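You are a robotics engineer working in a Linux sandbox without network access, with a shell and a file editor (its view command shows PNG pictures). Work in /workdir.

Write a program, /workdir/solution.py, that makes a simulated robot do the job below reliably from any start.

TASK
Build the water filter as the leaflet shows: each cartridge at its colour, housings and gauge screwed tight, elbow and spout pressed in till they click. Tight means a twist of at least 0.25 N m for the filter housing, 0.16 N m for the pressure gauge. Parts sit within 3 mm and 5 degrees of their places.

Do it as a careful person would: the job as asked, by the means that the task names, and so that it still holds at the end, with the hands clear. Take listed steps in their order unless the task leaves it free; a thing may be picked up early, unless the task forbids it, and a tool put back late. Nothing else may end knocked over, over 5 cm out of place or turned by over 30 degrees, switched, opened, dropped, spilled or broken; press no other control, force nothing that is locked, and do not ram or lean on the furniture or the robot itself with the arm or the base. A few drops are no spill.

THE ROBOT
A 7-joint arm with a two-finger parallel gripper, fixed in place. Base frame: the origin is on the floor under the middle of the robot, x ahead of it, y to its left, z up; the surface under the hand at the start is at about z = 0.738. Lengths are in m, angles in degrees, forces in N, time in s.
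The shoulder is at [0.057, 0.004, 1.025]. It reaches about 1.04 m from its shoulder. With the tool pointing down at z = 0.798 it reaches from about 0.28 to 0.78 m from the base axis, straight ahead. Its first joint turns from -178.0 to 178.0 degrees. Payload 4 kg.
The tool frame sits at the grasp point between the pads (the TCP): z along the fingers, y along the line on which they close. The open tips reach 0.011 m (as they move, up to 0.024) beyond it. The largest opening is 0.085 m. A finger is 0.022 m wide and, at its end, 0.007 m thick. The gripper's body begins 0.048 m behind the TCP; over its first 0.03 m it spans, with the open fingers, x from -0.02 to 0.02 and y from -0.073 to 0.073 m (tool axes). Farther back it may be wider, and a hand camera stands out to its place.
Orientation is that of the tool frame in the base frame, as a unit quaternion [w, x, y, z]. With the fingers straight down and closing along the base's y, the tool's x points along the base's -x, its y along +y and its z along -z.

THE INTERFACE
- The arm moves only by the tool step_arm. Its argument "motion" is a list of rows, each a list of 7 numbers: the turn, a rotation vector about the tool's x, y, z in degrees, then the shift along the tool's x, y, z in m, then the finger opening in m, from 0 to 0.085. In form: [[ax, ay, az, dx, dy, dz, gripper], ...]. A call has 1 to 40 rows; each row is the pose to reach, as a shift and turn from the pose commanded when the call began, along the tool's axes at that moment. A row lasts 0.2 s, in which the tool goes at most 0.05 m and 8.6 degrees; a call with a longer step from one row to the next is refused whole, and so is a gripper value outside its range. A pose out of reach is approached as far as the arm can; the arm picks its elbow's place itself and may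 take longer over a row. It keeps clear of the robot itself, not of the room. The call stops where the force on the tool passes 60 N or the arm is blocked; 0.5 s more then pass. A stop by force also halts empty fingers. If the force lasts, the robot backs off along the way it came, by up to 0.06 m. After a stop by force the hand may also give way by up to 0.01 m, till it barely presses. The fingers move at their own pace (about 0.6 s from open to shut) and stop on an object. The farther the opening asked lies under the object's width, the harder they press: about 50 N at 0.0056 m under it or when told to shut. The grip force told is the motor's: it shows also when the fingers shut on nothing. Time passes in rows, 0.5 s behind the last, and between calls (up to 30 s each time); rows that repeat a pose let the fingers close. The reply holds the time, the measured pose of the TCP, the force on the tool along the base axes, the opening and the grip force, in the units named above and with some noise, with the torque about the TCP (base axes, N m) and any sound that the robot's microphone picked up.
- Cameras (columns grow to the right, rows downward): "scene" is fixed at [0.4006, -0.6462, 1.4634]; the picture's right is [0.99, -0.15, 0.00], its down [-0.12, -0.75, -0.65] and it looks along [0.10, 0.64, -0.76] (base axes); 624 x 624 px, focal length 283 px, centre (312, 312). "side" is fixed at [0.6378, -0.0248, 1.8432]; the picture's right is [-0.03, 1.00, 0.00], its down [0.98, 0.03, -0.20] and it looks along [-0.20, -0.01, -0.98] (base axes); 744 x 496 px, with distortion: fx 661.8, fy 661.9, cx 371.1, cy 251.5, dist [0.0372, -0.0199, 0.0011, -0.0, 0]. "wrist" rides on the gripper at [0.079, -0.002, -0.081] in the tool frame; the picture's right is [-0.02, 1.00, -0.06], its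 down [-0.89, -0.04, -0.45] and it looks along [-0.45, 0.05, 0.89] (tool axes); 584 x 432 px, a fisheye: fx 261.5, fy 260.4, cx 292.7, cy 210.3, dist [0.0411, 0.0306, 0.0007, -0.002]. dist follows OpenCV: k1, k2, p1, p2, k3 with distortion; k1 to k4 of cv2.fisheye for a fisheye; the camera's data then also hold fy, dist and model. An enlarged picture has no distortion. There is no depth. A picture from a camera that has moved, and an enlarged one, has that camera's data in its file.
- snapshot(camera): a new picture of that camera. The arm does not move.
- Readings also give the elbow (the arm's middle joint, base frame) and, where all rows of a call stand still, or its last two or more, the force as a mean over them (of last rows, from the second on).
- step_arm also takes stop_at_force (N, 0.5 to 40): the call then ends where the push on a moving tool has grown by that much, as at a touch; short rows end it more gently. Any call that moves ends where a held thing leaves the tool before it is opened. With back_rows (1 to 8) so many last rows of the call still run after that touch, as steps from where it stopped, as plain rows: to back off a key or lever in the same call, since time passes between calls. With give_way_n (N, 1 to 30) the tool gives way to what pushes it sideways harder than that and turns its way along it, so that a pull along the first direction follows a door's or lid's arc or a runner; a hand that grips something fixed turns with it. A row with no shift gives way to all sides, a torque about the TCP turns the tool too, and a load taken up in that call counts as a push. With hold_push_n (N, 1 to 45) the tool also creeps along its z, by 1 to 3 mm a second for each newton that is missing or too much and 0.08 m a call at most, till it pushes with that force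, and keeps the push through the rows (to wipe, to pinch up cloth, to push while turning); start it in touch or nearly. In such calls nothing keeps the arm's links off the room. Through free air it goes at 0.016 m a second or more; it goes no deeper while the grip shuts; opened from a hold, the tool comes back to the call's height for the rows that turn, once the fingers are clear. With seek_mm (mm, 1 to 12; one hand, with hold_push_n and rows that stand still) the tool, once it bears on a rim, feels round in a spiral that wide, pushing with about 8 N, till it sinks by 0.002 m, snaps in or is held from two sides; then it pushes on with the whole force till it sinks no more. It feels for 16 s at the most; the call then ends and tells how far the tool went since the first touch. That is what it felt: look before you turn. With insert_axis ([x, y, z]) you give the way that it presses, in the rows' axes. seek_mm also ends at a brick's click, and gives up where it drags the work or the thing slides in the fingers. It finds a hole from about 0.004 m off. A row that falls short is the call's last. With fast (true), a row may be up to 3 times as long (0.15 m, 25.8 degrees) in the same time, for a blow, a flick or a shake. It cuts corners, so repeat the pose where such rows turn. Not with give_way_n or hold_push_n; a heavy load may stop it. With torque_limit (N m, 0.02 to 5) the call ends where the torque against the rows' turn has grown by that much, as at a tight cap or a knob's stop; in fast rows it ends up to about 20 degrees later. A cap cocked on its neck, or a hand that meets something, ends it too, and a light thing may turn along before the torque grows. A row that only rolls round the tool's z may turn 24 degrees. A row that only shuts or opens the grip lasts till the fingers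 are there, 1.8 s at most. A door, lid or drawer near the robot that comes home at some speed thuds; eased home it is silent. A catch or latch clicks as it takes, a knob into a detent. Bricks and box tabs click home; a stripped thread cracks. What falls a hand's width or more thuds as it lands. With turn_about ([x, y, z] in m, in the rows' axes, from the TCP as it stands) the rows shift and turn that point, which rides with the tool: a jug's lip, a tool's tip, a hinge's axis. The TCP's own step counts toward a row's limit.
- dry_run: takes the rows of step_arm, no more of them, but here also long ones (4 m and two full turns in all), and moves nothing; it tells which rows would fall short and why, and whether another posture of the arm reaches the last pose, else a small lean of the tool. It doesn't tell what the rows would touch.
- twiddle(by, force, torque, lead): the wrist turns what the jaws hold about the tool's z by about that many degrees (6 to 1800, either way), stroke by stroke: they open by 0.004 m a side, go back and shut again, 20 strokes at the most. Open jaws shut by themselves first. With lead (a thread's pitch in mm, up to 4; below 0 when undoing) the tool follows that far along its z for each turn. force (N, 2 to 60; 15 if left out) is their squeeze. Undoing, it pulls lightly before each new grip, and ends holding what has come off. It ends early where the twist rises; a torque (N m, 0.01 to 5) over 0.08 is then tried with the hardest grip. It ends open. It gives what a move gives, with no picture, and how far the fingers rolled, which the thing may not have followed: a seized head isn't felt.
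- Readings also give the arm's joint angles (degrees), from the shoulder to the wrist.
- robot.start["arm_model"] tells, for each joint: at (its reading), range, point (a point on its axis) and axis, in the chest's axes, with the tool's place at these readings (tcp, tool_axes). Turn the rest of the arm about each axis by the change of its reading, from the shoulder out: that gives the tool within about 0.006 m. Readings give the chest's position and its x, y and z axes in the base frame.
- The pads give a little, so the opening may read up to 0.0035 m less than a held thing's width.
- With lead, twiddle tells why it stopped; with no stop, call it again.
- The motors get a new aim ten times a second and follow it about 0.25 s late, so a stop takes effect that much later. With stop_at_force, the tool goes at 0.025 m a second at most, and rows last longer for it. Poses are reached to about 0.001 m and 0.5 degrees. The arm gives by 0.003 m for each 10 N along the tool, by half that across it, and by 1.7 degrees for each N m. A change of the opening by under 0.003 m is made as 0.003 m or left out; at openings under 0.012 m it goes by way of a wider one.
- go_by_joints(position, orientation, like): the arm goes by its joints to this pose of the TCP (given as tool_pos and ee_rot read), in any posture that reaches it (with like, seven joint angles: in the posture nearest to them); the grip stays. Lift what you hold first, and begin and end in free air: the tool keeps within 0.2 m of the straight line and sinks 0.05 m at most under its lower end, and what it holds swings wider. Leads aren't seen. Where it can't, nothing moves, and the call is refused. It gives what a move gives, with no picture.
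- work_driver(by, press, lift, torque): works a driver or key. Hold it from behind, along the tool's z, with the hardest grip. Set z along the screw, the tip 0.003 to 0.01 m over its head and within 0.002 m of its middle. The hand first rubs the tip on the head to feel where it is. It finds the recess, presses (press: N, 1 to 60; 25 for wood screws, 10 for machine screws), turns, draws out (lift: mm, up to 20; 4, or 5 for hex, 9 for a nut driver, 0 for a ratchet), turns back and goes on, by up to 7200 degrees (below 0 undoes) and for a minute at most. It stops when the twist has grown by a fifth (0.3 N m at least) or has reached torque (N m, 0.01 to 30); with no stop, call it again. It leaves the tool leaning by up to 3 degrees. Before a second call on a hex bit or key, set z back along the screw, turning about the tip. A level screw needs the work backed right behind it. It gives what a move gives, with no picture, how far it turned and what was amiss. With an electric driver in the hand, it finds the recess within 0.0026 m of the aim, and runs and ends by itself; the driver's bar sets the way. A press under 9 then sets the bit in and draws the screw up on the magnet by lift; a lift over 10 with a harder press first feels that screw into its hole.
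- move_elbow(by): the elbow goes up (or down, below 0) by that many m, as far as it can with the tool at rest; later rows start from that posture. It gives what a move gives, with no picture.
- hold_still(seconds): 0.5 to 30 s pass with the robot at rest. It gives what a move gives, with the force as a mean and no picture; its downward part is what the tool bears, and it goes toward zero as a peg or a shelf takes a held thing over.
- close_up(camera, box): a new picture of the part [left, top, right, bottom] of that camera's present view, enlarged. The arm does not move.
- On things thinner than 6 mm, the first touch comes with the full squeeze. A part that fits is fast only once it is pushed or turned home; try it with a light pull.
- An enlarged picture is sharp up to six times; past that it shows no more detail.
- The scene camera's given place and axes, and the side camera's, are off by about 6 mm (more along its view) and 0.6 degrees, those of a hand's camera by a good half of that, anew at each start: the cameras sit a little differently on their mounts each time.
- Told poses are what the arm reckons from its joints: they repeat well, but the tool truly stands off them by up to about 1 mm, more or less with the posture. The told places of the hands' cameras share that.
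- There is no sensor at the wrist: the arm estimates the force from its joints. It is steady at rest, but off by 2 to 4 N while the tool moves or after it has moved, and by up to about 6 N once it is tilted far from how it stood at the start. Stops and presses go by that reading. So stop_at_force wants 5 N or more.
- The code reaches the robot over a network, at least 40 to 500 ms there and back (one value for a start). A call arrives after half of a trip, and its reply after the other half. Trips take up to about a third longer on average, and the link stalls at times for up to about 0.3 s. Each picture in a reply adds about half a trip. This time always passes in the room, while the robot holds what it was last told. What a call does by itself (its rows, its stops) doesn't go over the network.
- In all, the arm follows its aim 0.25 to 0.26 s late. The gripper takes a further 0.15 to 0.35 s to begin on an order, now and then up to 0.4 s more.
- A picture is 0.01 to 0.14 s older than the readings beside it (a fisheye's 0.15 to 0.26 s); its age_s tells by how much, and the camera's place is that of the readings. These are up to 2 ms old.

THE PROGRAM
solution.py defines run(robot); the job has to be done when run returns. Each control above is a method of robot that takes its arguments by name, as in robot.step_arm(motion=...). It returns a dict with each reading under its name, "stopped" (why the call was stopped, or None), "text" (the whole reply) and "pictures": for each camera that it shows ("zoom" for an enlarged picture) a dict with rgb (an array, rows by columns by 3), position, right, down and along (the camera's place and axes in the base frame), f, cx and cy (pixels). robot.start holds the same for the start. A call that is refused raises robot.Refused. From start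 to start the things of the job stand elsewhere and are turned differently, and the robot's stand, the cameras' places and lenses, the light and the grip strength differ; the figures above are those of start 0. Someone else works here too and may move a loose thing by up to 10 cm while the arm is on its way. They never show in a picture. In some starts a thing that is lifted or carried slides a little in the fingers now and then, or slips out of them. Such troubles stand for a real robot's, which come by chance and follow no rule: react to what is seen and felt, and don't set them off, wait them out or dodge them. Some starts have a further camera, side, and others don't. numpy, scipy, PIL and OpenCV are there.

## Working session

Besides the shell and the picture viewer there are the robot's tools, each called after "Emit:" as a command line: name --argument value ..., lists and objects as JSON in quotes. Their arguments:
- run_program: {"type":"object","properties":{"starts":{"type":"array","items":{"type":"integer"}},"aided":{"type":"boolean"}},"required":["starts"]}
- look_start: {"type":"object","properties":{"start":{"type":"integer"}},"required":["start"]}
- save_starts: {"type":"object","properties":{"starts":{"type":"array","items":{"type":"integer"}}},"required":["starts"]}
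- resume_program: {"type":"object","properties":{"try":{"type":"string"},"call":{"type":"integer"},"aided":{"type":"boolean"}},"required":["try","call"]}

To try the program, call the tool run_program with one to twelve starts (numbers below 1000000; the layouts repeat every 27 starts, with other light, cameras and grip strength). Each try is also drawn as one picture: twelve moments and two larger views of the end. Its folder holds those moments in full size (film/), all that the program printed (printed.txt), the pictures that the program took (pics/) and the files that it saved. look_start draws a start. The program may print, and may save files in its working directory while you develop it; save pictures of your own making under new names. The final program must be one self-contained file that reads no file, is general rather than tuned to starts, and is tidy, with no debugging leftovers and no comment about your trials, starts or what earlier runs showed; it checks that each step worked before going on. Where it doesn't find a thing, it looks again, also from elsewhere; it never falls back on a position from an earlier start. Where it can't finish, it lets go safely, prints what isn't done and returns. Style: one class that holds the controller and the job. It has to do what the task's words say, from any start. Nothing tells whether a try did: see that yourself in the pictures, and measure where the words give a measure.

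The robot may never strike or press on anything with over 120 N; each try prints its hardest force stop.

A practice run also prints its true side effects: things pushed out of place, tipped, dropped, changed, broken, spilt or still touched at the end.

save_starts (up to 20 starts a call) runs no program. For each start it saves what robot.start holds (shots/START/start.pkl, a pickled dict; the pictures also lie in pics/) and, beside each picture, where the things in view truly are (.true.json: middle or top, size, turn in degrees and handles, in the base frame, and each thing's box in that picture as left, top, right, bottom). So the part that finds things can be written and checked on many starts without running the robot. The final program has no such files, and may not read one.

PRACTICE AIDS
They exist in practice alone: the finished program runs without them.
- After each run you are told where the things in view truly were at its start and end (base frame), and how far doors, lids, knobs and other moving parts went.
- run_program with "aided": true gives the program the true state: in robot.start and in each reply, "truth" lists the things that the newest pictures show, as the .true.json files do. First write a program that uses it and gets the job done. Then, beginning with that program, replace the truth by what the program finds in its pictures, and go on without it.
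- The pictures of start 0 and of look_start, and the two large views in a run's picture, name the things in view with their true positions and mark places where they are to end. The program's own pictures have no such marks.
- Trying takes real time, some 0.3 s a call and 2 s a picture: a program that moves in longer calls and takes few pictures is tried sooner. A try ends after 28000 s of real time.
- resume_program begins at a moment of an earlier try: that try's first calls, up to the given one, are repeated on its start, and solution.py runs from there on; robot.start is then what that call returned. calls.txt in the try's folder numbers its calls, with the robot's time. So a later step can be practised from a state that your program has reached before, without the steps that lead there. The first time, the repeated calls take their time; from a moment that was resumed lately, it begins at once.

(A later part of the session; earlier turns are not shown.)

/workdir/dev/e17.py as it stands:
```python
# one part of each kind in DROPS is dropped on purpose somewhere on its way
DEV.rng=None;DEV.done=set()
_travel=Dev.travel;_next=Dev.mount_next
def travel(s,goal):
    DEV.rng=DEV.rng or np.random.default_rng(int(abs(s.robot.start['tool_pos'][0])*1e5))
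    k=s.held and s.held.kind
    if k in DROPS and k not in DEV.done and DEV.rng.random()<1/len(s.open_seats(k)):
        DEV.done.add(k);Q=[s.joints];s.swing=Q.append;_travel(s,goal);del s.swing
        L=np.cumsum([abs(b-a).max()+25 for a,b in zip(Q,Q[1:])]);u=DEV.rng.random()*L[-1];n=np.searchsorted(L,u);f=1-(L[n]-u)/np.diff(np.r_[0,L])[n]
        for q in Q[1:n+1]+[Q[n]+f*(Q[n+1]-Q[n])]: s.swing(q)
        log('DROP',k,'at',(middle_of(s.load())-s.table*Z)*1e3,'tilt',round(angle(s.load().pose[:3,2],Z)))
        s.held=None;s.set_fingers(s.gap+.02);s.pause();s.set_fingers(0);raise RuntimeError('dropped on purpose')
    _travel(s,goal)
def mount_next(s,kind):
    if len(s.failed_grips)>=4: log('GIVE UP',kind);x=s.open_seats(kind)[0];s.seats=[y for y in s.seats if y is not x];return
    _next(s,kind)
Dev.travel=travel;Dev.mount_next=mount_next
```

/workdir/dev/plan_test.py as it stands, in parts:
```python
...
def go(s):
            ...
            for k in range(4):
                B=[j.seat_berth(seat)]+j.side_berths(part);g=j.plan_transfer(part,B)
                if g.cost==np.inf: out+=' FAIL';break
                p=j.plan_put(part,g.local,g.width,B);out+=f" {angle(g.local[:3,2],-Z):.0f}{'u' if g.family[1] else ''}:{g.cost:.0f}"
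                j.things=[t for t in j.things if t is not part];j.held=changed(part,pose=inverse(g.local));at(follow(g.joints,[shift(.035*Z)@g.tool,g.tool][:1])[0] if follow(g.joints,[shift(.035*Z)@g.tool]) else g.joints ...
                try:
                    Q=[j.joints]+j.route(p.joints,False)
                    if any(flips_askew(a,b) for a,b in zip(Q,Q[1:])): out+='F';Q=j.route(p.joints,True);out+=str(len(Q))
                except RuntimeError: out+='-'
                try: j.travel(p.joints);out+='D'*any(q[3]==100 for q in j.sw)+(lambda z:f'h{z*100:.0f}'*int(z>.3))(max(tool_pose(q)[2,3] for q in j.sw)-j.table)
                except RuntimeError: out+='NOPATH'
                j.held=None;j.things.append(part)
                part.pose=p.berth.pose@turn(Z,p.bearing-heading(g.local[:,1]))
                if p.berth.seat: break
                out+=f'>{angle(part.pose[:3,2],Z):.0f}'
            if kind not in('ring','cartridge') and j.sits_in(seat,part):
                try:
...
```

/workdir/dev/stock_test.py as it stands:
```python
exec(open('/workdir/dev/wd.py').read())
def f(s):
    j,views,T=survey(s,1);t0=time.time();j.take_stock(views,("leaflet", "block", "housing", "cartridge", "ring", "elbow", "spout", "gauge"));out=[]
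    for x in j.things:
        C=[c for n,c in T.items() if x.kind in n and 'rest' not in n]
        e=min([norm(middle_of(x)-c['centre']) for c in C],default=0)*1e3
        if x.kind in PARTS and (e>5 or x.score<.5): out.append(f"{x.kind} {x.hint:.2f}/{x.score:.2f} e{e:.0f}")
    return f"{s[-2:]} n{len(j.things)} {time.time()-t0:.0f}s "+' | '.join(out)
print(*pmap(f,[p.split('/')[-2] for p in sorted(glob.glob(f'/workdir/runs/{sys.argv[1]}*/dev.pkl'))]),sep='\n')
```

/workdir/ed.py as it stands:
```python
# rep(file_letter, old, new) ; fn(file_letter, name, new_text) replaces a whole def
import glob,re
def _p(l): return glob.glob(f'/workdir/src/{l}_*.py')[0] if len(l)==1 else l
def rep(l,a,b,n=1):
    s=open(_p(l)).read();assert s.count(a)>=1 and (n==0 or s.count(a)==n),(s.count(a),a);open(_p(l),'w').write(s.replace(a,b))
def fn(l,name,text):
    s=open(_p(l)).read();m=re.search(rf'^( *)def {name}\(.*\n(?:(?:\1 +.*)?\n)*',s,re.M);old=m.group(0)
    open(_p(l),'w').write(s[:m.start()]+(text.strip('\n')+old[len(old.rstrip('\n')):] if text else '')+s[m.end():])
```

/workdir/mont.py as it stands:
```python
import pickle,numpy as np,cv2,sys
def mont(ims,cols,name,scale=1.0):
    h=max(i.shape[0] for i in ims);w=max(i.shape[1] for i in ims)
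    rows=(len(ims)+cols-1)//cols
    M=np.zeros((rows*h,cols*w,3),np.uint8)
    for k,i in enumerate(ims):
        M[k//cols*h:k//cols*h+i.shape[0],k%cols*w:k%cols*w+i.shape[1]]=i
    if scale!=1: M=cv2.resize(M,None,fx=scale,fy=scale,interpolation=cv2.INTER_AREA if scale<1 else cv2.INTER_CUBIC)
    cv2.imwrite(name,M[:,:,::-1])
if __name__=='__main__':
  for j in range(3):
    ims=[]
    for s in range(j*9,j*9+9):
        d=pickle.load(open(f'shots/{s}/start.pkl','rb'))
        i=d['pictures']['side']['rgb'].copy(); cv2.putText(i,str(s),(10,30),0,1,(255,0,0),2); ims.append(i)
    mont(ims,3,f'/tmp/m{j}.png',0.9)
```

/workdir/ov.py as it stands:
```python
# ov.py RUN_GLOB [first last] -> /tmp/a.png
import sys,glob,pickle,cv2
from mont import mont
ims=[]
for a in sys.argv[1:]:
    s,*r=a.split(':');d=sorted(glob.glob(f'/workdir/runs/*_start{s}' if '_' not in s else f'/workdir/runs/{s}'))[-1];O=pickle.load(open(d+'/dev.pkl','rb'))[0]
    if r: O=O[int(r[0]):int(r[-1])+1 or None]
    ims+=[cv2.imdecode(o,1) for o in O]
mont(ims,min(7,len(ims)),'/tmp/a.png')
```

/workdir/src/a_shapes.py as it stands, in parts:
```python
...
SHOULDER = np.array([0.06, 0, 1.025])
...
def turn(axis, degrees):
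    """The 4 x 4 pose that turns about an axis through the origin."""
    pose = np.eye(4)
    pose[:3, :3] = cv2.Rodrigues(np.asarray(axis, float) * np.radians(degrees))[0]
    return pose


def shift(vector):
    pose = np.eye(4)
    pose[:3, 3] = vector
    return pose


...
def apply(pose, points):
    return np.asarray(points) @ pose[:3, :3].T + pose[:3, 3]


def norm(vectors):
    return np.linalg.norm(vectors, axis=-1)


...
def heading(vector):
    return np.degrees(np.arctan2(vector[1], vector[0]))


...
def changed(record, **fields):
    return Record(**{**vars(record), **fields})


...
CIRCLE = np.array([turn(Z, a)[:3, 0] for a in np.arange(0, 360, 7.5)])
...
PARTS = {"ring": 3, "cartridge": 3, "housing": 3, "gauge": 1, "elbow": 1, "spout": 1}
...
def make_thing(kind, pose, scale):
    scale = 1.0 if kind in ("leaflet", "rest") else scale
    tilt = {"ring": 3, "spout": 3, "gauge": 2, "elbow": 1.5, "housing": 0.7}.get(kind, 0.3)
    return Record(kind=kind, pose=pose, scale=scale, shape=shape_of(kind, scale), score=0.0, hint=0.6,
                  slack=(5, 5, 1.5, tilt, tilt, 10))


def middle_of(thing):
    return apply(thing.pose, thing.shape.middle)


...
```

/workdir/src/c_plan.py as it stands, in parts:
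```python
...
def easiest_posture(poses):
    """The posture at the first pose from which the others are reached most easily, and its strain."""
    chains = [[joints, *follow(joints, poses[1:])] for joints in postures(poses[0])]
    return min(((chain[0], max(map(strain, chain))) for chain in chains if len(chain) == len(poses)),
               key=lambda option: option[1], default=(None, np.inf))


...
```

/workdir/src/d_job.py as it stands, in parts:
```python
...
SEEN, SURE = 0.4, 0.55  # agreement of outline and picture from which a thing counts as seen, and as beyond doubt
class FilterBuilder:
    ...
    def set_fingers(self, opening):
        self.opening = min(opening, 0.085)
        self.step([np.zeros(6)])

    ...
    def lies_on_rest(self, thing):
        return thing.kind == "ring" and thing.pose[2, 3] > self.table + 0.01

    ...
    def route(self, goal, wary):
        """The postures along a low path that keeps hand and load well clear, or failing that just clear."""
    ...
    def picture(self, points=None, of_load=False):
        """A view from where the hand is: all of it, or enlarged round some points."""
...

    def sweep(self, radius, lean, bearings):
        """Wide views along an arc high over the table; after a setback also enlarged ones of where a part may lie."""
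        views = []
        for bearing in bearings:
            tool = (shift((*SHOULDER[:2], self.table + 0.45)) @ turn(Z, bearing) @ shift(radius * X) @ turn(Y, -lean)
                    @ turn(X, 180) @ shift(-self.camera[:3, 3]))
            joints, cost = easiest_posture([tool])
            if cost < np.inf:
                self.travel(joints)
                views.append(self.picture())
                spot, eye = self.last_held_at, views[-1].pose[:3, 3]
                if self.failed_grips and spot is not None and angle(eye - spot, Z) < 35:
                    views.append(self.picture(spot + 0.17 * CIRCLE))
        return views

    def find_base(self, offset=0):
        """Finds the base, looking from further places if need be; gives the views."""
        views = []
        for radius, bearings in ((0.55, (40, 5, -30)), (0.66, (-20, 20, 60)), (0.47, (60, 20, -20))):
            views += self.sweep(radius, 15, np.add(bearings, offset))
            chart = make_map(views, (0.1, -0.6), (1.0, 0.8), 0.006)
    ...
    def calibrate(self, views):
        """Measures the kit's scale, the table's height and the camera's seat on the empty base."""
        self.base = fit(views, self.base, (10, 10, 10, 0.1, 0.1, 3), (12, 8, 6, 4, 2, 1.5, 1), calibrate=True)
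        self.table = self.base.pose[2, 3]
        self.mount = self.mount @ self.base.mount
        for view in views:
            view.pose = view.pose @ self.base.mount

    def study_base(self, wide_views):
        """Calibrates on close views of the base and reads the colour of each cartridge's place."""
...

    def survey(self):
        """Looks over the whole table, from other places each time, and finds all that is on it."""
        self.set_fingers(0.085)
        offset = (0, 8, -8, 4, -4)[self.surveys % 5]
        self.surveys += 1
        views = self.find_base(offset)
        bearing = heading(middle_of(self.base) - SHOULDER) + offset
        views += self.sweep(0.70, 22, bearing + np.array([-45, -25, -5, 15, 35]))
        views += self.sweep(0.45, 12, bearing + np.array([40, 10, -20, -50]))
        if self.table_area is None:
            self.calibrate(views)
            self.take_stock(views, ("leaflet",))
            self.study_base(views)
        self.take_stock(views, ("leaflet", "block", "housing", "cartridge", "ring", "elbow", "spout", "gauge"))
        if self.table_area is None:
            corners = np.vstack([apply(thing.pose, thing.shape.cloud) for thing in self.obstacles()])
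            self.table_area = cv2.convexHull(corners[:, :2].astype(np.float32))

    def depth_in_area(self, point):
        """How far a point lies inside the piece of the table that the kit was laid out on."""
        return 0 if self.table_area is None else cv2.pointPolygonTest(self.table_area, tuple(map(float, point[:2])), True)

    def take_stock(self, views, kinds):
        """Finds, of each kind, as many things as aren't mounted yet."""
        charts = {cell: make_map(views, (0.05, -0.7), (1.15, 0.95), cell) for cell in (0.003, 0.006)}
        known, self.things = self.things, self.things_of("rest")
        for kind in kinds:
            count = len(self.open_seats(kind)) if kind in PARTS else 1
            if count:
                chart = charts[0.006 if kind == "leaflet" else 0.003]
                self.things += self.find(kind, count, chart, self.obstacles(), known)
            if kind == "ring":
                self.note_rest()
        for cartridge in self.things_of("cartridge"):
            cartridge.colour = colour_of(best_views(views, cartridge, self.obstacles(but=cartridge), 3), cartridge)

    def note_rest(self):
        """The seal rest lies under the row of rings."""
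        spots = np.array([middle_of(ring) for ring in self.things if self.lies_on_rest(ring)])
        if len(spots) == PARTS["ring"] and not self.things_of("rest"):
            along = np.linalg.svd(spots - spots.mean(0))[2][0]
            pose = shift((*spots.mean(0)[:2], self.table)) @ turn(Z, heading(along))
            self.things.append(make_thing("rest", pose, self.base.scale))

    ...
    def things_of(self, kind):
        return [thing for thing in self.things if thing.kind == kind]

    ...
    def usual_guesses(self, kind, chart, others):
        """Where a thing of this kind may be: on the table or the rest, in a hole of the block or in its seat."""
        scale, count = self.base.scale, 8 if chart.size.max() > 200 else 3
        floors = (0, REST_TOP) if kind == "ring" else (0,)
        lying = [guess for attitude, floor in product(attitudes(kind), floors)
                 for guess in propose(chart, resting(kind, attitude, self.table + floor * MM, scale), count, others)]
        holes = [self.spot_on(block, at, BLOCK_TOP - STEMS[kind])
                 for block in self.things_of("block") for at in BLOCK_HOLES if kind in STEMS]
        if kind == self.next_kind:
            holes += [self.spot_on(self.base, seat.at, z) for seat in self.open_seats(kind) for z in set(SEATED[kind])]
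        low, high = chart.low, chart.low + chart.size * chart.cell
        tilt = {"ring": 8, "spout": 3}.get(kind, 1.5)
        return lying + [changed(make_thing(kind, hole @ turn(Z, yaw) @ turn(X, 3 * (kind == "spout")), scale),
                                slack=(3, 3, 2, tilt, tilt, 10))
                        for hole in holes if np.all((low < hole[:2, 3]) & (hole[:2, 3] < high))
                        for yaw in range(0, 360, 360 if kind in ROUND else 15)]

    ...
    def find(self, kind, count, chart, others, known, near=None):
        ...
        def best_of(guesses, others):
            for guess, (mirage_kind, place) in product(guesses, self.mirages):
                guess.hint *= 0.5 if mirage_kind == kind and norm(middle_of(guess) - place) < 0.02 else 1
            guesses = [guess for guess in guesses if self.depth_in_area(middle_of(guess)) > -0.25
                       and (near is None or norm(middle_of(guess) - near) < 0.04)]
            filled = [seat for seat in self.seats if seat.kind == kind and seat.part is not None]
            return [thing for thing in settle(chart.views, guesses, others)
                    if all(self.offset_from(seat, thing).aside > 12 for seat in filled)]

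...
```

```bash
cd /workdir && cat > /tmp/e.py <<'E'
from ed import *
fn('d','sweep','''
    def sweep(self, radius, lean, bearings):
        """Wide views along an arc high over the table.

        After a setback there are also enlarged ones of where a part may have fallen, and after more, of all below.
        """
        views = []
        for bearing in bearings:
            eye = shift((*SHOULDER[:2], self.table + 0.45)) @ turn(Z, bearing) @ shift(radius * X)
            joints, cost = easiest_posture([eye @ turn(Y, -lean) @ turn(X, 180) @ shift(-self.camera[:3, 3])])
            if cost < np.inf:
                self.travel(joints)
                views.append(self.picture())
                below = eye[:3, 3] - 0.42 * Z
                if self.failed_grips and self.last_held_at is not None and norm(self.last_held_at - below) < 0.3:
                    views.append(self.picture(self.last_held_at + 0.17 * CIRCLE))
                elif len(self.failed_grips) > 1:
                    views.append(self.picture(below + 0.17 * CIRCLE))
        return views
''')
fn('d','survey','''
    def survey(self):
        """Looks over the whole table, from other places each time, and finds all that is on it."""
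        self.set_fingers(0.085)
        offset = (0, 8, -8, 4, -4)[self.surveys % 5]
        self.surveys += 1
        views = self.find_base(offset)
        bearing = heading(middle_of(self.base) - SHOULDER) + offset
        views += self.sweep(0.70, 22, bearing + np.array([-45, -25, -5, 15, 35]))
        views += self.sweep(0.45, 12, bearing + np.array([40, 10, -20, -50]))
        if self.table_area is None:
            self.calibrate(views)
            self.take_stock(views, ("leaflet",))
            self.study_base(views)
        self.take_stock(views, ("leaflet", "block", "housing", "cartridge", "ring", "elbow", "spout", "gauge"))
''')
rep('d',"""            if kind == "ring":
                self.note_rest()
""","""            if kind == "ring":
                self.note_layout()
""")
fn('d','note_rest','''
    def note_layout(self):
        """The seal rest lies under the row of rings, and between the things that are clearly seen there is table."""
        spots = np.array([middle_of(ring) for ring in self.things if self.lies_on_rest(ring)])
        if len(spots) == PARTS["ring"] and not self.things_of("rest"):
            along = np.linalg.svd(spots - spots.mean(0))[2][0]
            pose = shift((*spots.mean(0)[:2], self.table)) @ turn(Z, heading(along))
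            self.things.append(make_thing("rest", pose, self.base.scale))
        if self.table_area is None:
            seen = [self.base, *(thing for thing in self.things if thing.score > SEEN)]
            corners = np.vstack([apply(thing.pose, thing.shape.cloud) for thing in seen])
            self.table_area = cv2.convexHull(corners[:, :2].astype(np.float32))
''')
rep('d',"""                                slack=(3, 3, 2, tilt, tilt, 10))""","""                                slack=(3, 3, 2, tilt, tilt, 10), hint=0.4 if kind == "gauge" else 0.6)""")
rep('d',"""            guesses = [guess for guess in guesses if self.depth_in_area(middle_of(guess)) > -0.25
""","""            guesses = [changed(guess, hint=guess.hint * min(1, 1.3 + 3 * self.depth_in_area(middle_of(guess))))
                       for guess in guesses if self.depth_in_area(middle_of(guess)) > -0.25
""")
rep('dev/e17.py',"s.swing=Q.append;_travel(s,goal);del s.swing","Q+=s.route(goal,False)")
rep('dev/e17.py',"u=DEV.rng.random()*L[-1]","u=DEV.rng.random()**1.6*L[-1]")
E
PYTHONPATH=. python /tmp/e.py; (./py dev/stock_test.py 027; ./py dev/stock_test.py 025) 2>&1 | sed 's/ring [^|]*e[0-4]\( | \|$\)//g'
```

```text
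28 n15 28s 
29 n15 25s gauge 0.38/0.31 e5
35 n15 25s spout 0.60/0.49 e3
37 n15 28s 
48 n15 27s 
51 n15 26s gauge 0.53/0.49 e1
52 n15 27s 
53 n15 30s 
55 n15 28s gauge 0.73/0.47 e1
56 n15 25s gauge 0.42/0.42 e1
59 n15 27s 
60 n15 27s 
62 n15 26s 
64 n15 26s 
65 n15 25s 
68 n15 25s 
```

```bash
cd /workdir && sed -i 's/middle_of(guess)) > -0.25$/middle_of(guess)) > -0.3/' src/d_job.py && grep -n "> -0.3$" src/d_job.py; ./mk dev 'MAXSET=26;DROPS=("ring","housing","gauge","elbow","spout")' && cat dev/e17.py >> solution.py
```

```text
369:                       for guess in guesses if self.depth_in_area(middle_of(guess)) > -0.3
```

Emit:
run_program --starts '[54,57,58,60,61,63,66,67]' --aided true

```text
start 54: the program ran to its end; ended at 2225 s after 1125 calls; force stops 0; side effects: none; picture: runs/028_start54/film.png
truly, at the start (base frame, m): filter base middle [0.476, 0.026, 0.767], turned -20.0 degrees; sealing ring middle [0.348, 0.266, 0.757], turned 108.0 degrees; white cartridge middle [0.389, -0.271, 0.787], turned -59.0 degrees; sealing ring middle [0.436, 0.247, 0.757], turned 91.0 degrees; black cartridge middle [0.66, 0.372, 0.787], turned -175.0 degrees; sealing ring middle [0.526, 0.233, 0.757], turned 61.0 degrees; orange cartridge middle [0.645, 0.305, 0.787], turned 153.0 degrees; filter housing middle [0.412, 0.338, 0.802], turned -134.0 degrees; filter housing middle [0.484, -0.216, 0.765], turned -129.0 degrees; filter housing middle [0.644, -0.232, 0.765], turned -108.0 degrees; pressure gauge middle [0.495, -0.392, 0.757], turned -14.0 degrees; inlet elbow middle [0.481, -0.473, 0.745], turned 135.0 degrees; swan-neck spout middle [0.591, -0.371, 0.823], turned -2.0 degrees; seal rest middle [0.436, 0.249, 0.746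], turned -100.0 degrees
truly, at the end (base frame, m): filter base middle [0.473, 0.027, 0.767], turned -20.0 degrees; sealing ring middle [0.577, 0.026, 0.773], turned 30.0 degrees; white cartridge middle [0.393, 0.093, 0.82], turned -12.0 degrees; sealing ring middle [0.393, 0.093, 0.773], turned 70.0 degrees; black cartridge middle [0.485, 0.059, 0.82], turned 164.0 degrees; sealing ring middle [0.484, 0.06, 0.773], turned 49.0 degrees; orange cartridge middle [0.577, 0.026, 0.82], turned 123.0 degrees; filter housing middle [0.485, 0.059, 0.839], turned -173.0 degrees; filter housing middle [0.393, 0.094, 0.839], turned 85.0 degrees; filter housing middle [0.577, 0.025, 0.839], turned -115.0 degrees; pressure gauge middle [0.412, 0.003, 0.796], turned 152.0 degrees; inlet elbow middle [0.33, 0.034, 0.795], turned -21.0 degrees; swan-neck spout middle [0.567, -0.082, 0.85], turned -20.0 degrees
Setback: dropped on purpose
Setback: dropped on purpose
Setback: a move was stopped: the held thing left the tool; the commanded pose is now the measured one
Setback: dropped on purpose
Setback: dropped on purpose
Setback: dropped on purpose
The filter is built.

start 57: the simulator could not run this start; take another

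start 58: the simulator could not run this start; take another

start 60: the program ran to its end; ended at 2840 s after 1437 calls; force stops 0; side effects: none; picture: runs/028_start60/film.png
truly, at the start (base frame, m): filter base middle [0.635, 0.146, 0.773], turned 116.0 degrees; sealing ring middle [0.507, 0.395, 0.761], turned 68.0 degrees; white cartridge middle [0.542, 0.46, 0.794], turned 46.0 degrees; sealing ring middle [0.598, 0.39, 0.761], turned -93.0 degrees; black cartridge middle [0.621, -0.086, 0.794], turned 43.0 degrees; sealing ring middle [0.689, 0.379, 0.761], turned -69.0 degrees; orange cartridge middle [0.398, 0.422, 0.794], turned -164.0 degrees; filter housing middle [0.498, -0.08, 0.771], turned 155.0 degrees; filter housing middle [0.682, 0.478, 0.81], turned -58.0 degrees; filter housing middle [0.767, -0.069, 0.771], turned 65.0 degrees; pressure gauge middle [0.697, -0.284, 0.763], turned 13.0 degrees; inlet elbow middle [0.564, -0.239, 0.75], turned -76.0 degrees; swan-neck spout middle [0.706, -0.194, 0.833], turned 10.0 degrees; seal rest middle [0.601, 0.388, 0.751], turned -95.0 degrees
truly, at the end (base frame, m): filter base middle [0.635, 0.146, 0.773], turned 116.0 degrees; sealing ring middle [0.649, 0.036, 0.78], turned 49.0 degrees; white cartridge middle [0.648, 0.036, 0.83], turned -4.0 degrees; sealing ring middle [0.602, 0.131, 0.78], turned -73.0 degrees; black cartridge middle [0.603, 0.13, 0.83], turned 57.0 degrees; sealing ring middle [0.556, 0.223, 0.78], turned 8.0 degrees; orange cartridge middle [0.556, 0.224, 0.83], turned 171.0 degrees; filter housing middle [0.648, 0.036, 0.85], turned -162.0 degrees; filter housing middle [0.602, 0.13, 0.85], turned -71.0 degrees; filter housing middle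 [0.556, 0.224, 0.85], turned 156.0 degrees; pressure gauge middle [0.7, 0.12, 0.804], turned -145.0 degrees; inlet elbow middle [0.741, 0.036, 0.803], turned 115.0 degrees; swan-neck spout middle [0.643, 0.298, 0.861], turned 115.0 degrees
Setback: dropped on purpose
Setback: dropped on purpose
Setback: dropped on purpose
Setback: dropped on purpose
Setback: the elbow doesn't stay in its seat
Setback: dropped on purpose
The filter is built.

start 61: the simulator could not run this start; take another

start 63: the program ran to its end; ended at 2724 s after 1463 calls; force stops 0; side effects: none; picture: runs/028_start63/film.png
truly, at the start (base frame, m): filter base middle [0.503, 0.093, 0.761], turned -101.0 degrees; sealing ring middle [0.551, 0.313, 0.751], turned -124.0 degrees; white cartridge middle [0.667, 0.405, 0.781], turned -89.0 degrees; sealing ring middle [0.639, 0.292, 0.751], turned 73.0 degrees; black cartridge middle [0.834, 0.405, 0.781], turned -87.0 degrees; sealing ring middle [0.725, 0.27, 0.751], turned -104.0 degrees; orange cartridge middle [0.522, 0.474, 0.781], turned -67.0 degrees; filter housing middle [0.392, -0.091, 0.759], turned -22.0 degrees; filter housing middle [0.49, -0.153, 0.759], turned 52.0 degrees; filter housing middle [0.664, -0.192, 0.759], turned 61.0 degrees; pressure gauge middle [0.45, -0.332, 0.746], turned 153.0 degrees; inlet elbow middle [0.385, -0.21, 0.74], turned 83.0 degrees; swan-neck spout middle [0.543, -0.329, 0.817], turned -9.0 degrees; fitting block middle [0.467, -0.287, 0.745], turned -99.0 degrees
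truly, at the end (base frame, m): filter base middle [0.504, 0.095, 0.761], turned -101.0 degrees; sealing ring middle [0.537, 0.088, 0.767], turned -149.0 degrees; white cartridge middle [0.555, 0.182, 0.814], turned 24.0 degrees; sealing ring middle [0.555, 0.182, 0.767], turned 65.0 degrees; black cartridge middle [0.537, 0.088, 0.814], turned -21.0 degrees; sealing ring middle [0.518, -0.006, 0.767], turned -93.0 degrees; orange cartridge middle [0.518, -0.006, 0.814], turned -106.0 degrees; filter housing middle [0.518, -0.006, 0.832], turned -17.0 degrees; filter housing middle [0.537, 0.088, 0.832], turned -156.0 degrees; filter housing middle [0.555, 0.183, 0.832], turned 124.0 degrees; pressure gauge middle [0.47, 0.15, 0.79], turned -127.0 degrees; inlet elbow middle [0.487, 0.235, 0.789], turned -101.0 degrees; swan-neck spout middle [0.413, -0.014, 0.843], turned -99.0 degrees
Setback: dropped on purpose
Setback: dropped on purpose
Setback: dropped on purpose
Setback: the arm finds no way to its next place
Setback: the arm finds no way to its next place
Setback: dropped on purpose
Setback: dropped on purpose
Setback: the spout isn't where it was seen
The filter is built.

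start 66: the program ran to its end; ended at 2701 s after 1180 calls; force stops 0; side effects: wf housing1 was dropped, not set down; wf gauge was dropped, not set down; wf spout was dropped, not set down; picture: runs/028_start66/film.png
truly, at the start (base frame, m): filter base middle [0.452, 0.054, 0.766], turned -81.0 degrees; sealing ring middle [0.488, 0.299, 0.753], turned -90.0 degrees; white cartridge middle [0.757, 0.251, 0.788], turned -73.0 degrees; sealing ring middle [0.576, 0.294, 0.753], turned -92.0 degrees; black cartridge middle [0.477, 0.403, 0.788], turned -146.0 degrees; sealing ring middle [0.674, 0.293, 0.753], turned -96.0 degrees; orange cartridge middle [0.71, 0.389, 0.788], turned -49.0 degrees; filter housing middle [0.463, -0.196, 0.764], turned 13.0 degrees; filter housing middle [0.608, -0.125, 0.764], turned -114.0 degrees; filter housing middle [0.727, -0.065, 0.764], turned -112.0 degrees; pressure gauge middle [0.619, -0.336, 0.756], turned 10.0 degrees; inlet elbow middle [0.531, -0.375, 0.743], turned 118.0 degrees; swan-neck spout middle [0.676, -0.287, 0.828], turned 7.0 degrees; seal rest middle [0.581, 0.293, 0.743], turned -92.0 degrees
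truly, at the end (base frame, m): filter base middle [0.45, 0.053, 0.766], turned -81.0 degrees; sealing ring middle [0.471, 0.166, 0.773], turned -107.0 degrees; white cartridge middle [0.471, 0.165, 0.825], turned -71.0 degrees; sealing ring middle [0.488, 0.058, 0.773], turned -113.0 degrees; black cartridge middle [0.488, 0.059, 0.825], turned 177.0 degrees; sealing ring middle [0.504, -0.046, 0.773], turned -127.0 degrees; orange cartridge middle [0.504, -0.047, 0.825], turned -82.0 degrees; filter housing middle [0.504, -0.047, 0.846], turned 100.0 degrees; filter housing middle [0.471, 0.165, 0.846], turned -170.0 degrees; filter housing middle [0.488, 0.059, 0.846], turned 138.0 degrees; pressure gauge middle [0.395, 0.099, 0.799], turned -47.0 degrees; inlet elbow middle [0.38, 0.194, 0.798], turned -80.0 degrees; swan-neck spout middle [0.396, -0.094, 0.858], turned -81.0 degrees
Setback: dropped on purpose
Setback: dropped on purpose
Setback: the gauge has moved
Setback: dropped on purpose
Setback: dropped on purpose
Setback: dropped on purpose
The filter is built.

start 67: the program ran to its end; ended at 2624 s after 1335 calls; force stops 0; side effects: none; picture: runs/028_start67/film.png
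truly, at the start (base frame, m): filter base middle [0.564, 0.079, 0.765], turned -4.0 degrees; sealing ring middle [0.572, 0.259, 0.754], turned 80.0 degrees; white cartridge middle [0.414, -0.224, 0.785], turned 119.0 degrees; sealing ring middle [0.663, 0.247, 0.754], turned 97.0 degrees; black cartridge middle [0.504, 0.278, 0.785], turned 142.0 degrees; sealing ring middle [0.753, 0.228, 0.754], turned 80.0 degrees; orange cartridge middle [0.573, 0.364, 0.785], turned -62.0 degrees; filter housing middle [0.404, -0.115, 0.763], turned 17.0 degrees; filter housing middle [0.701, 0.397, 0.8], turned -90.0 degrees; filter housing middle [0.654, -0.152, 0.763], turned 126.0 degrees; pressure gauge middle [0.493, -0.321, 0.769], turned 150.0 degrees; inlet elbow middle [0.388, -0.303, 0.743], turned 144.0 degrees; swan-neck spout middle [0.581, -0.333, 0.821], turned 13.0 degrees; seal rest middle [0.666, 0.243, 0.744], turned -100.0 degrees; leaflet middle [0.876, -0.063, 0.868], turned -102.0 degrees; fitting block middle [0.493, -0.321, 0.749], turned -77.0 degrees
truly, at the end (base frame, m): filter base middle [0.564, 0.078, 0.765], turned -4.0 degrees; sealing ring middle [0.469, 0.119, 0.771], turned 68.0 degrees; white cartridge middle [0.469, 0.12, 0.818], turned 167.0 degrees; sealing ring middle [0.618, 0.153, 0.762], turned 117.0 degrees; black cartridge middle [0.566, 0.112, 0.818], turned 116.0 degrees; sealing ring middle [0.665, 0.105, 0.771], turned 143.0 degrees; orange cartridge middle [0.666, 0.105, 0.818], turned -95.0 degrees; filter housing middle [0.665, 0.105, 0.838], turned -78.0 degrees; filter housing middle [0.567, 0.113, 0.838], turned 27.0 degrees; filter housing middle [0.469, 0.12, 0.838], turned 69.0 degrees; pressure gauge middle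 [0.512, 0.038, 0.794], turned 24.0 degrees; inlet elbow middle [0.424, 0.044, 0.793], turned -4.0 degrees; swan-neck spout middle [0.685, -0.001, 0.848], turned -5.0 degrees
Setback: dropped on purpose
Setback: the ring slipped out of the fingers
Setback: the fingers met something on their way to the ring
Setback: the ring slipped out of the fingers
Setback: a move was stopped: the held thing left the tool; the commanded pose is now the measured one
Setback: dropped on purpose
Setback: dropped on purpose
Setback: dropped on purpose
Setback: dropped on purpose
The filter is built.
```

```bash
cd /workdir; ls runs | grep 028; for s in 57 58 61; do ls runs/028_start$s 2>/dev/null | tr '\n' ' '; tail -2 runs/028_start$s/log.txt 2>/dev/null | cut -c1-150; done; ./lg 67 | sed 's/  */ /g' | awk '$1<900' | grep -v calibrate | cut -c1-175 | tail -48
```

```text
028_start54
028_start57
028_start58
028_start60
028_start61
028_start63
028_start66
028_start67
log.txt pics printed.txt solution.py 1420.3     .go_b [ -2  31   0  92  24  53 -29]  p [ 557.9 -134.9  917.5] F [ 0.8 -0.5 -0.3] Tz -0.14 g 76.4   
1421.4   #97 exam gauge sc 0.79 moved [ 0.3 -0.1 -0.2] [ 0.5 -0.7 -0.8] err [-0.3  0.1  0.8] tilt 0.8/0
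log.txt pics printed.txt solution.py  604.3     .go_b [10  1  0 99  0 66  0]  p [ 439.2   71.3 1083.6] F [ 0.7  2.4 -2.3] Tz -0.03 g 85.3   
 609.1     .go_b [-5  1 14 99  0 67  0]  p [ 424.3 -128.0 1083.8] F [-0.1  2.2 -2.9] Tz -0.09 g 85.3   
log.txt pics printed.txt solution.py 1295.2     .go_b [-28   1  10  97  -1  69   2]  p [ 369.1 -232.3 1096.6] F [ 0.4  0.0 -1.2] Tz -0.12 g 84.8   
1297.4  ODD housing [ 568.9 -109.4  775.9] 0.15 7s
 711.1 CONFIRM ring (-100, 35) {'aside': 0.7, 'above': -0.2, 'lean': 1.2, 'turn': -0.0} True
 711.1 == next ring
 711.1 plan ring 1 2.7 ((0, 0), 0) 1.6s
 711.1 plan ring 1 5.3 ((1, 0), 25) 0.3s
 722.6 #21 exam ring sc 0.91 moved [ 1.9 -3.3 -0.6] [ 0.3 -0.2 2.3] err [0.1 0.3 0.4] tilt 0.3/0
 722.6 plan ring 4 2.7 ((0, 0), 0) 1.7s
 730.7 #23 refit ring sc 0.87 moved [-0.1 0.4 -0.2] [-0.1 -0.0 -0.0] err [-0.0 0.6 0.2] tilt 0.2/0
 740.3 #24 load ring sc 0.84 moved [-0.1 0.3 0.3] [-0.3 -0.3 0.6] err [ 0.2 0.7 -0.1] tilt 0.5/1
 747.9 #25 refit base sc 0.82 moved [ 0.2 0.1 -0.3] [ 0.0 -0.0 -0.0] err [ 0.7 -0.5 0.1] tilt 0.1/0 yaw -4.5/-4.0
 749.5 #26 load ring sc 0.82 moved [-0.1 0.3 0.1] [-0.3 -0.3 0.2] err [-0.9 -0.5 -0.2] tilt 0.5/1
 767.8 #27 exam ring sc 0.85 moved [ 0.2 -0.3 -0.3] [ 0.6 -1.1 2.7] err [ 0.3 -0.7 0.1] tilt 1.4/0
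 767.8 CONFIRM ring (100, 35) {'aside': 0.7, 'above': -0.3, 'lean': 1.4, 'turn': 0.0} True
 767.8 == next cartridge
 767.8 colour [-0.7 -1.3] [array([ 0.4, -8.2], dtype=float32), array([-0.1, 2.6], dtype=float32), array([-13.4, -2.9], dtype=float32)]
 767.8 plan cartridge 1 0.2 ((0, 0), 0) 2.5s
 767.8 colour [ 0.3 -9.7] [array([ 0.4, -8.2], dtype=float32), array([-0.1, 2.6], dtype=float32), array([-13.4, -2.9], dtype=float32)]
 767.8 plan cartridge 1 0.2 ((0, 0), 0) 2.3s
 767.8 colour [-11.2 -7.5] [array([ 0.4, -8.2], dtype=float32), array([-0.1, 2.6], dtype=float32), array([-13.4, -2.9], dtype=float32)]
 767.8 plan cartridge 1 0.2 ((0, 180), 0) 2.3s
 784.7 #29 exam cartridge sc 0.79 moved [ 0.0 0.3 -0.2] [ 0.2 -0.0 -0.5] err [-0.1 0.1 0.2] tilt 0.1/0
 784.7 colour [ 0.1 -10.1] [array([ 0.4, -8.2], dtype=float32), array([-0.1, 2.6], dtype=float32), array([-13.4, -2.9], dtype=float32)]
 784.7 plan cartridge 17 0.2 ((0, 180), 0) 2.4s
 792.5 #31 refit cartridge sc 0.79 moved [0.1 0.0 0.3] [-0.0 -0.1 -0.0] err [-0.0 0.1 0.5] tilt 0.1/0
 801.8 #32 load cartridge sc 0.69 moved [ 0.3 -0.1 0.7] [-0.3 -0.5 -0.0] err [ 0.7 -0.3 1.2] tilt 0.5/0
 808.8 #33 refit base sc 0.84 moved [-0.4 0.1 0.1] [ 0.0 0.0 -0.0] err [ 0.3 -0.4 0.2] tilt 0.1/0 yaw -4.5/-4.0
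 810.5 #34 load cartridge sc 0.72 moved [-0.6 -0.0 -0.0] [-1.0 1.3 -0.2] err [-0.3 -0.4 1.2] tilt 1.6/0
 822.7 #35 refit cartridge sc 0.79 moved [0.1 0.1 0.9] [-0.3 0.4 -1.9] err [ 0.8 -0.2 1.3] tilt 0.4/0
 822.7 CONFIRM cartridge (0, 35) {'aside': 0.5, 'above': 0.9, 'lean': 0.5, 'turn': -0.0} True
 822.7 == next cartridge
 822.7 colour [-0.7 -1.3] [array([-0.1, 2.6], dtype=float32), array([-13.4, -2.9], dtype=float32)]
 822.7 plan cartridge 1 0.2 ((0, 0), 0) 2.5s
 822.7 colour [-11.2 -7.5] [array([-0.1, 2.6], dtype=float32), array([-13.4, -2.9], dtype=float32)]
 822.7 plan cartridge 1 0.2 ((0, 180), 0) 2.1s
 835.7 #36 exam cartridge sc 0.80 moved [-0.3 -0.0 -0.3] [ 0.1 0.0 -0.8] err [-0.0 -0.5 0.2] tilt 0.1/0
 835.7 colour [-10.6 -5.3] [array([-0.1, 2.6], dtype=float32), array([-13.4, -2.9], dtype=float32)]
 835.7 plan cartridge 17 0.2 ((0, 180), 0) 2.0s
 843.0 #38 refit cartridge sc 0.83 moved [-0.1 0.4 0.2] [-0.0 -0.0 0.0] err [-0.1 -0.1 0.4] tilt 0.1/0
 852.3 #39 load cartridge sc 0.80 moved [0.2 0.3 0.3] [-1.0 0.1 0.7] err [0.2 0.3 1.1] tilt 0.8/0
 859.3 #40 refit base sc 0.78 moved [0.6 0.3 0.3] [-0.0 0.0 -0.0] err [ 0.9 -0.1 0.5] tilt 0.1/0 yaw -4.5/-4.0
 861.0 #41 load cartridge sc 0.79 moved [-0.6 -0.0 0.2] [-0.5 0.6 -0.1] err [0.1 0.1 1.3] tilt 0.7/1
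 871.4 #42 refit cartridge sc 0.84 moved [0.9 0.2 0.6] [-0.5 0.7 1.8] err [0.8 0.5 1.5] tilt 0.7/0
 871.4 CONFIRM cartridge (100, 35) {'aside': 0.3, 'above': 0.6, 'lean': 0.8, 'turn': -0.0} True
 871.4 == next cartridge
 881.5 #43 exam cartridge sc 0.70 moved [-0.2 0.1 0.2] [0.1 0.0 0.7] err [-0.2 0.6 0.1] tilt 0.2/0
 881.5 colour [-0.8 -3.1] [array([-0.1, 2.6], dtype=float32)]
 881.5 plan cartridge 25 0.2 ((0, 0), 0) 2.3s
 890.9 #45 refit cartridge sc 0.74 moved [ 0.3 -0.2 0.2] [-0.0 0.1 0.0] err [0.1 0.5 0.2] tilt 0.1/0
 899.9 #46 load cartridge sc 0.74 moved [0.1 0.7 0.5] [ 1.1 1.1 -0.1] err [-0.4 0.6 0.6] tilt 1.6/0
```

```bash
cd /workdir && ./lg 67 | sed 's/  */ /g' | awk '$1<712' | grep -v 'calibrate\| plan \|== next\|refit base' | sed 's/stock.*cart[^ ]* [^ ]* [^ ]* ring/stock ring/; s/ elbo.*//; s/RuntimeError: //; s/f mount_next mount_next//' | cut -c1-175 | tail -40
```

```text
 61.4 stock 1s leaf:0.62/0.62@[874 -64 867]t1
 106.1 stock 32s leaf:0.62/0.68@[874 -62 869]t1 bloc:0.44/0.57@[ 493 -320 748]t0 hous:0.56/0.69@[ 654 -152 762]t90 hous:0.62/0.64@[ 404 -114 762]t90 hous:0.63/0.63@[701 397 79
 144.8 #0 exam ring sc 0.89 moved [-0.0 0.1 0.0] [ 0.1 -0.9 -1.3] err [ 0.4 -0.0 0.1] tilt 0.2/0
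 151.8 #2 refit ring sc 0.89 moved [-0.1 0.4 -0.1] [ 0.0 -0.0 -0.0] err [ 0.2 0.4 -0.0] tilt 0.3/0
 161.3 #3 load ring sc 0.85 moved [-0.5 -0.1 -0.3] [-0.0 -0.1 0.1] err [-0.3 0.2 0.4] tilt 0.4/0
 165.3 DROP ring at [622.2 169.8 90.2] tilt 0
 169.4 SETBACK dropped on purpose <  mount_next put hover travel
 231.2 ODD ring [628.5 145.5 766.3] 0.15 3s
 231.2 stock ring:0.80/0.71@[755 
 271.4 #4 exam ring sc 0.90 moved [-0.2 0.0 -0.3] [ 1.5 -0.5 1.6] err [0.3 0.2 0.2] tilt 0.8/0
 280.6 #6 refit ring sc 0.88 moved [-0.2 0.1 -0.2] [-0.0 -0.0 -0.1] err [0.1 0.3 0.0] tilt 0.8/0
 288.9 SETBACK the ring slipped out of the fingers <  mount_next take move step note
 365.0 ODD ring [589.1 274.7 766.3] 0.2 4s
 365.0 stock ring:0.79/0.67@[575 
 406.9 #7 exam ring sc 0.91 moved [-0.2 -0.1 -0.7] [ 1.2 -0.7 1.2] err [ 0.2 -0.7 -0.1] tilt 0.7/0
 416.1 #9 refit ring sc 0.89 moved [ 0.1 -0.4 -0.0] [ 0.0 0.0 -0.0] err [ 0.4 -1.1 -0.1] tilt 0.7/0
 421.4 SETBACK the fingers met something on their way to the ring <  mount_next take reach_for
 497.0 ODD ring [589.1 274.7 766.3] 0.25 6s
 497.0 stock ring:0.79/0.71@[571 
 538.5 #10 exam ring sc 0.89 moved [-0.1 0.1 -0.3] [ 0.4 -0.9 -2.4] err [ 0.4 -0.3 0.2] tilt 0.8/0
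 547.6 #12 refit ring sc 0.78 moved [-0.1 0.5 -0.2] [-0.2 0.0 -0.0] err [ 0.2 0.2 -0.0] tilt 0.7/0
 556.2 SETBACK the ring slipped out of the fingers <  mount_next take move step note
 558.3 SETBACK a move was stopped: the held thing left the tool; the commanded pose is now the measured one < f let_go travel travel <genexpr> swing
 627.7 ODD ring [730.9 205.8 766.3] 0.3 7s
 627.7 stock ring:0.71/0.70@[747 
 627.7 GIVE UP ring
 667.3 #13 exam ring sc 0.90 moved [-0.2 -0.0 -0.3] [ 1.6 -0.5 0.8] err [0.0 0.4 0.2] tilt 0.8/0
 676.7 #15 refit ring sc 0.90 moved [-0.2 0.1 -0.2] [-0.0 -0.0 -0.0] err [-0.2 0.4 0.0] tilt 0.9/0
 686.2 #16 load ring sc 0.80 moved [ 0.7 0.3 -0.1] [-0.2 0.1 -1.3] err [-0.0 -0.2 0.6] tilt 0.7/0
 693.6 #18 load ring sc 0.83 moved [-0.0 -0.0 -0.3] [-0.2 -0.3 0.1] err [ 0.4 -0.5 0.4] tilt 0.3/1
 711.1 #19 exam ring sc 0.89 moved [-0.8 -0.3 -0.2] [-0.7 -0.7 0.4] err [0.5 0.1 0.1] tilt 1.2/0
 711.1 CONFIRM ring (-100, 35) {'aside': 0.7, 'above': -0.2, 'lean': 1.2, 'turn': -0.0} True
```

```bash
cd /workdir && ./py ov.py 67:7:27
```

```text
(no output)
```

View /tmp/a.png

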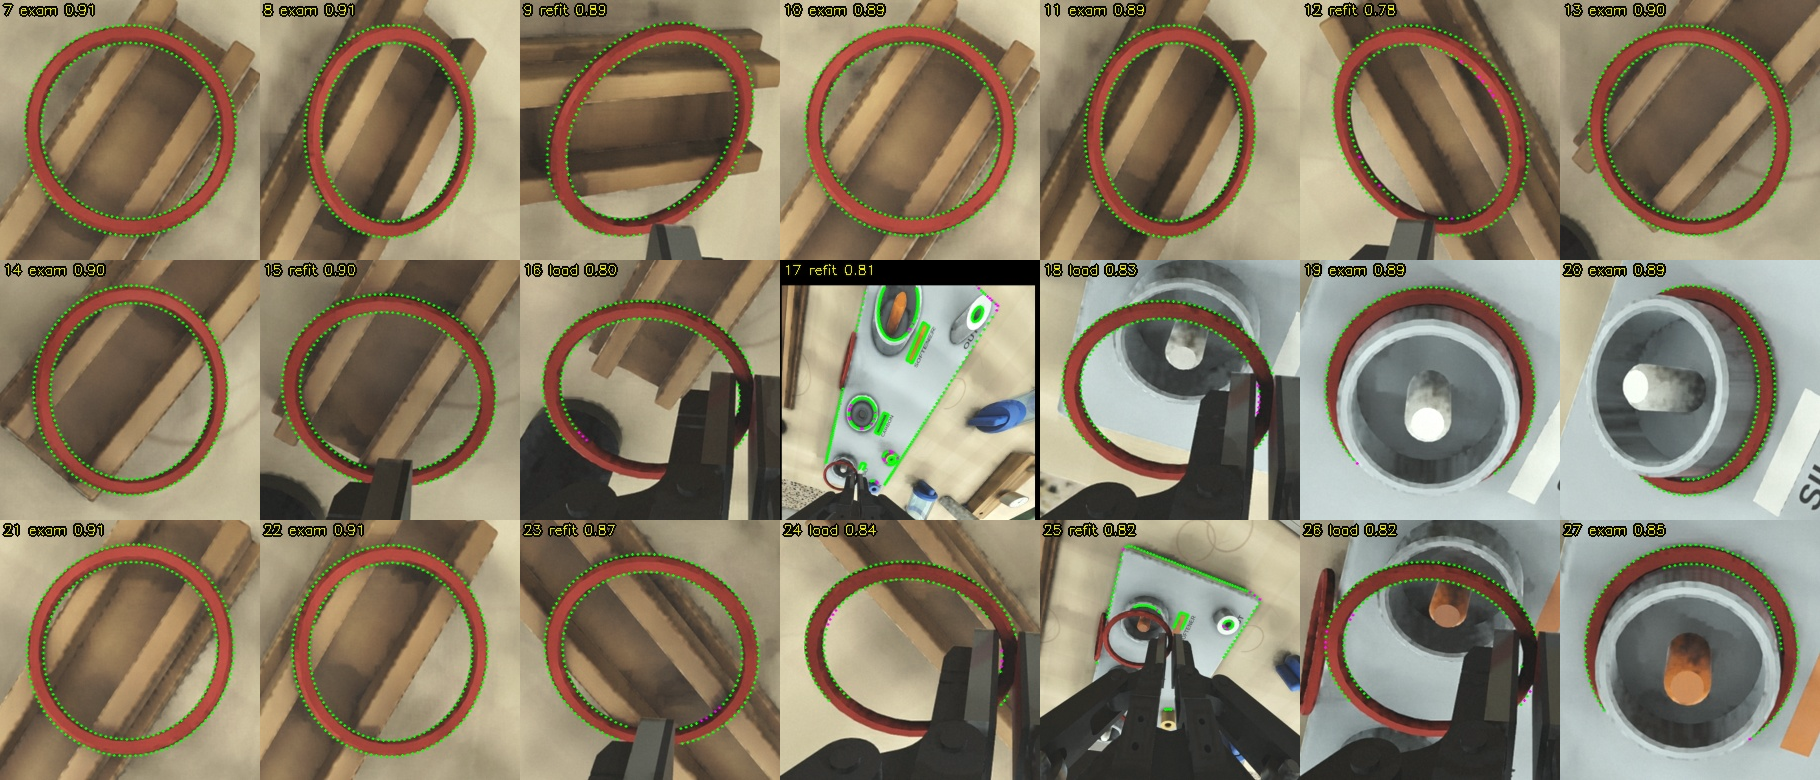

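```bash
cd /workdir && for r in "144 160" "271 290" "406 422" "538 557" "667 686"; do ./lg 67 $r | grep -v "exam\|refit\|SETB\| 30.0\]" | cut -c1-135; echo; done; ./lg 67 | grep stock | sed -n 3,6p | grep -o 'ring[^t]*t[0-9]*' | tr '\n' ' '
```

```text
 144.8 plan ring 4 2.4 ((0, 0), 0) 1.3s
 150.6 .go_b [20 58 0 53 0 68 -2] p [670.3 224.0 820.4] F [ 1.1 -1.2 1.1] Tz 0.05 g 30.0 
 153.6 .step [-0.0 0.0 0.0 -0.0 -0.4 5.1 13.9] p [670.5 223.5 815.5] F [ 0.0 -1.0 1.4] Tz 0.1 g 14.0 
 157.1 .step [ 0.0 -0.0 0.0 -0.0 0.0 42.2 13.9] {'saf': 8} p [670.4 223.6 776.3] F [-2.0 -0.1 6.9] Tz 0.17 g 14.0 
 158.4 .step [0.0 0.0 0.0 0.0 0.0 0.0 0.0] p [671.3 224.4 776.4] F [-1.3 -0.2 6.1] Tz 0.11 g 6.0 

 271.4 plan ring 4 2.5 ((0, 180), 0) 1.6s
 278.1 .go_b [ 27 46 0 68 -1 64 -63] p [588.7 273.7 871.0] F [ 0.2 -0.1 0.7] Tz 0.12 g 30.4 
 279.4 .go_b [ 27 50 1 71 -1 57 -62] p [589.0 273.9 821.2] F [ 0.4 -0.6 1.2] Tz 0.11 g 30.4 
 282.4 .step [-0.0 0.1 0.0 -0.3 -0.0 5.2 13.9] p [588.1 274.4 816.1] F [ 1.6 -1.2 1.6] Tz 0.08 g 13.7 
 285.9 .step [ 0.0 -0.0 0.0 0.0 0.0 42.2 13.9] {'saf': 8} p [589.0 275.0 776.8] F [ 0.0 -1.1 5.2] Tz 0.21 g 13.7 
 287.2 .step [0.0 0.0 0.0 0.0 0.0 0.0 0.0] p [589.3 274.8 776.6] F [-0.4 -1.1 4.9] Tz 0.17 g 6.4 
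 288.9 .step [ 0.0 0.0 -0.2 0.6 -0.5 -37.6 0.0] p [589.1 274.7 811.7] F [ 0.4 -0.4 -1.3] Tz -0.1 g 0.0 STOP stopped in row 5: the held 

 406.9 plan ring 4 3.5 ((1, 180), 25) 1.7s
 414.9 .go_b [25 51 0 77 25 33 36] p [705.5 234.8 814.6] F [0.9 0.0 0.7] Tz 0.05 g 30.0 
 417.9 .step [ 0.0 -0.0 -0.0 -0.4 0.2 5.1 13.9] p [707.7 233.9 810.5] F [ 0.4 -0.7 1.1] Tz 0.18 g 14.0 
 421.4 .step [ 0.0 0.0 -0.0 0.0 0.0 42.2 13.9] {'saf': 8} p [725.2 232.5 779.4] F [-0.8 -1.6 1.5] Tz 0.05 g 14.0 STOP stopped in row 14

 538.5 plan ring 4 3.5 ((1, 0), 25) 1.6s
 546.4 .go_b [ 9 50 0 78 -26 32 -36] p [716.0 190.6 814.3] F [ 1.3 -0.1 -1.2] Tz 0.09 g 30.0 
 549.4 .step [-0.1 0.1 -0.0 -0.5 -0.3 5.2 13.9] p [716.8 192.6 809.6] F [ 0.9 -1.4 -0.5] Tz 0.19 g 14.0 
 553.1 .step [ 0.0 0.0 0.0 -0.0 0.0 42.2 13.9] {'saf': 8} p [730.0 205.8 771.0] F [ 1.1 -1.2 0.1] Tz 0.28 g 14.0 
 554.5 .step [0.0 0.0 0.0 0.0 0.0 0.0 0.0] p [730.3 205.8 772.4] F [ 0.4 -1.1 1.3] Tz 0.15 g 6.4 
 556.2 .step [ 0.1 -0.2 -0.1 -0.4 -16.0 -32.1 0.0] p [730.9 205.8 807.8] F [ 1.1 -1.5 -1.6] Tz -0.02 g 0.0 

 667.3 plan ring 4 2.5 ((0, 0), 0) 1.5s
 674.1 .go_b [23 43 0 75 0 60 -5] p [579.3 232.2 871.4] F [ 0.1 -0.3 0.7] Tz 0.18 g 30.0 
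 675.4 .go_b [23 47 0 78 0 54 -5] p [578.7 232.2 820.6] F [1.0 0.9 0.4] Tz 0.22 g 30.0 
 678.5 .step [-0.0 0.0 0.0 -0.2 -0.2 5.2 13.9] p [578.8 232.3 816.1] F [ 2.1 -0.4 0.2] Tz 0.17 g 14.0 
 682.0 .step [-0.0 0.0 0.0 0.0 0.0 42.2 13.9] {'saf': 8} p [579.8 233.0 776.3] F [-0.6 -1.1 6.8] Tz 0.19 g 14.0 
 683.4 .step [0.0 0.0 0.0 0.0 0.0 0.0 0.0] p [580.1 234.3 776.2] F [-0.2 0.8 5.3] Tz 0.13 g 6.4 
 685.0 .step [ 0.1 0.3 -0.0 1.4 -1.1 -37.8 0.0] p [579.8 234.4 811.4] F [ 0.9 -1.2 -0.8] Tz -0.11 g 6.4 
```

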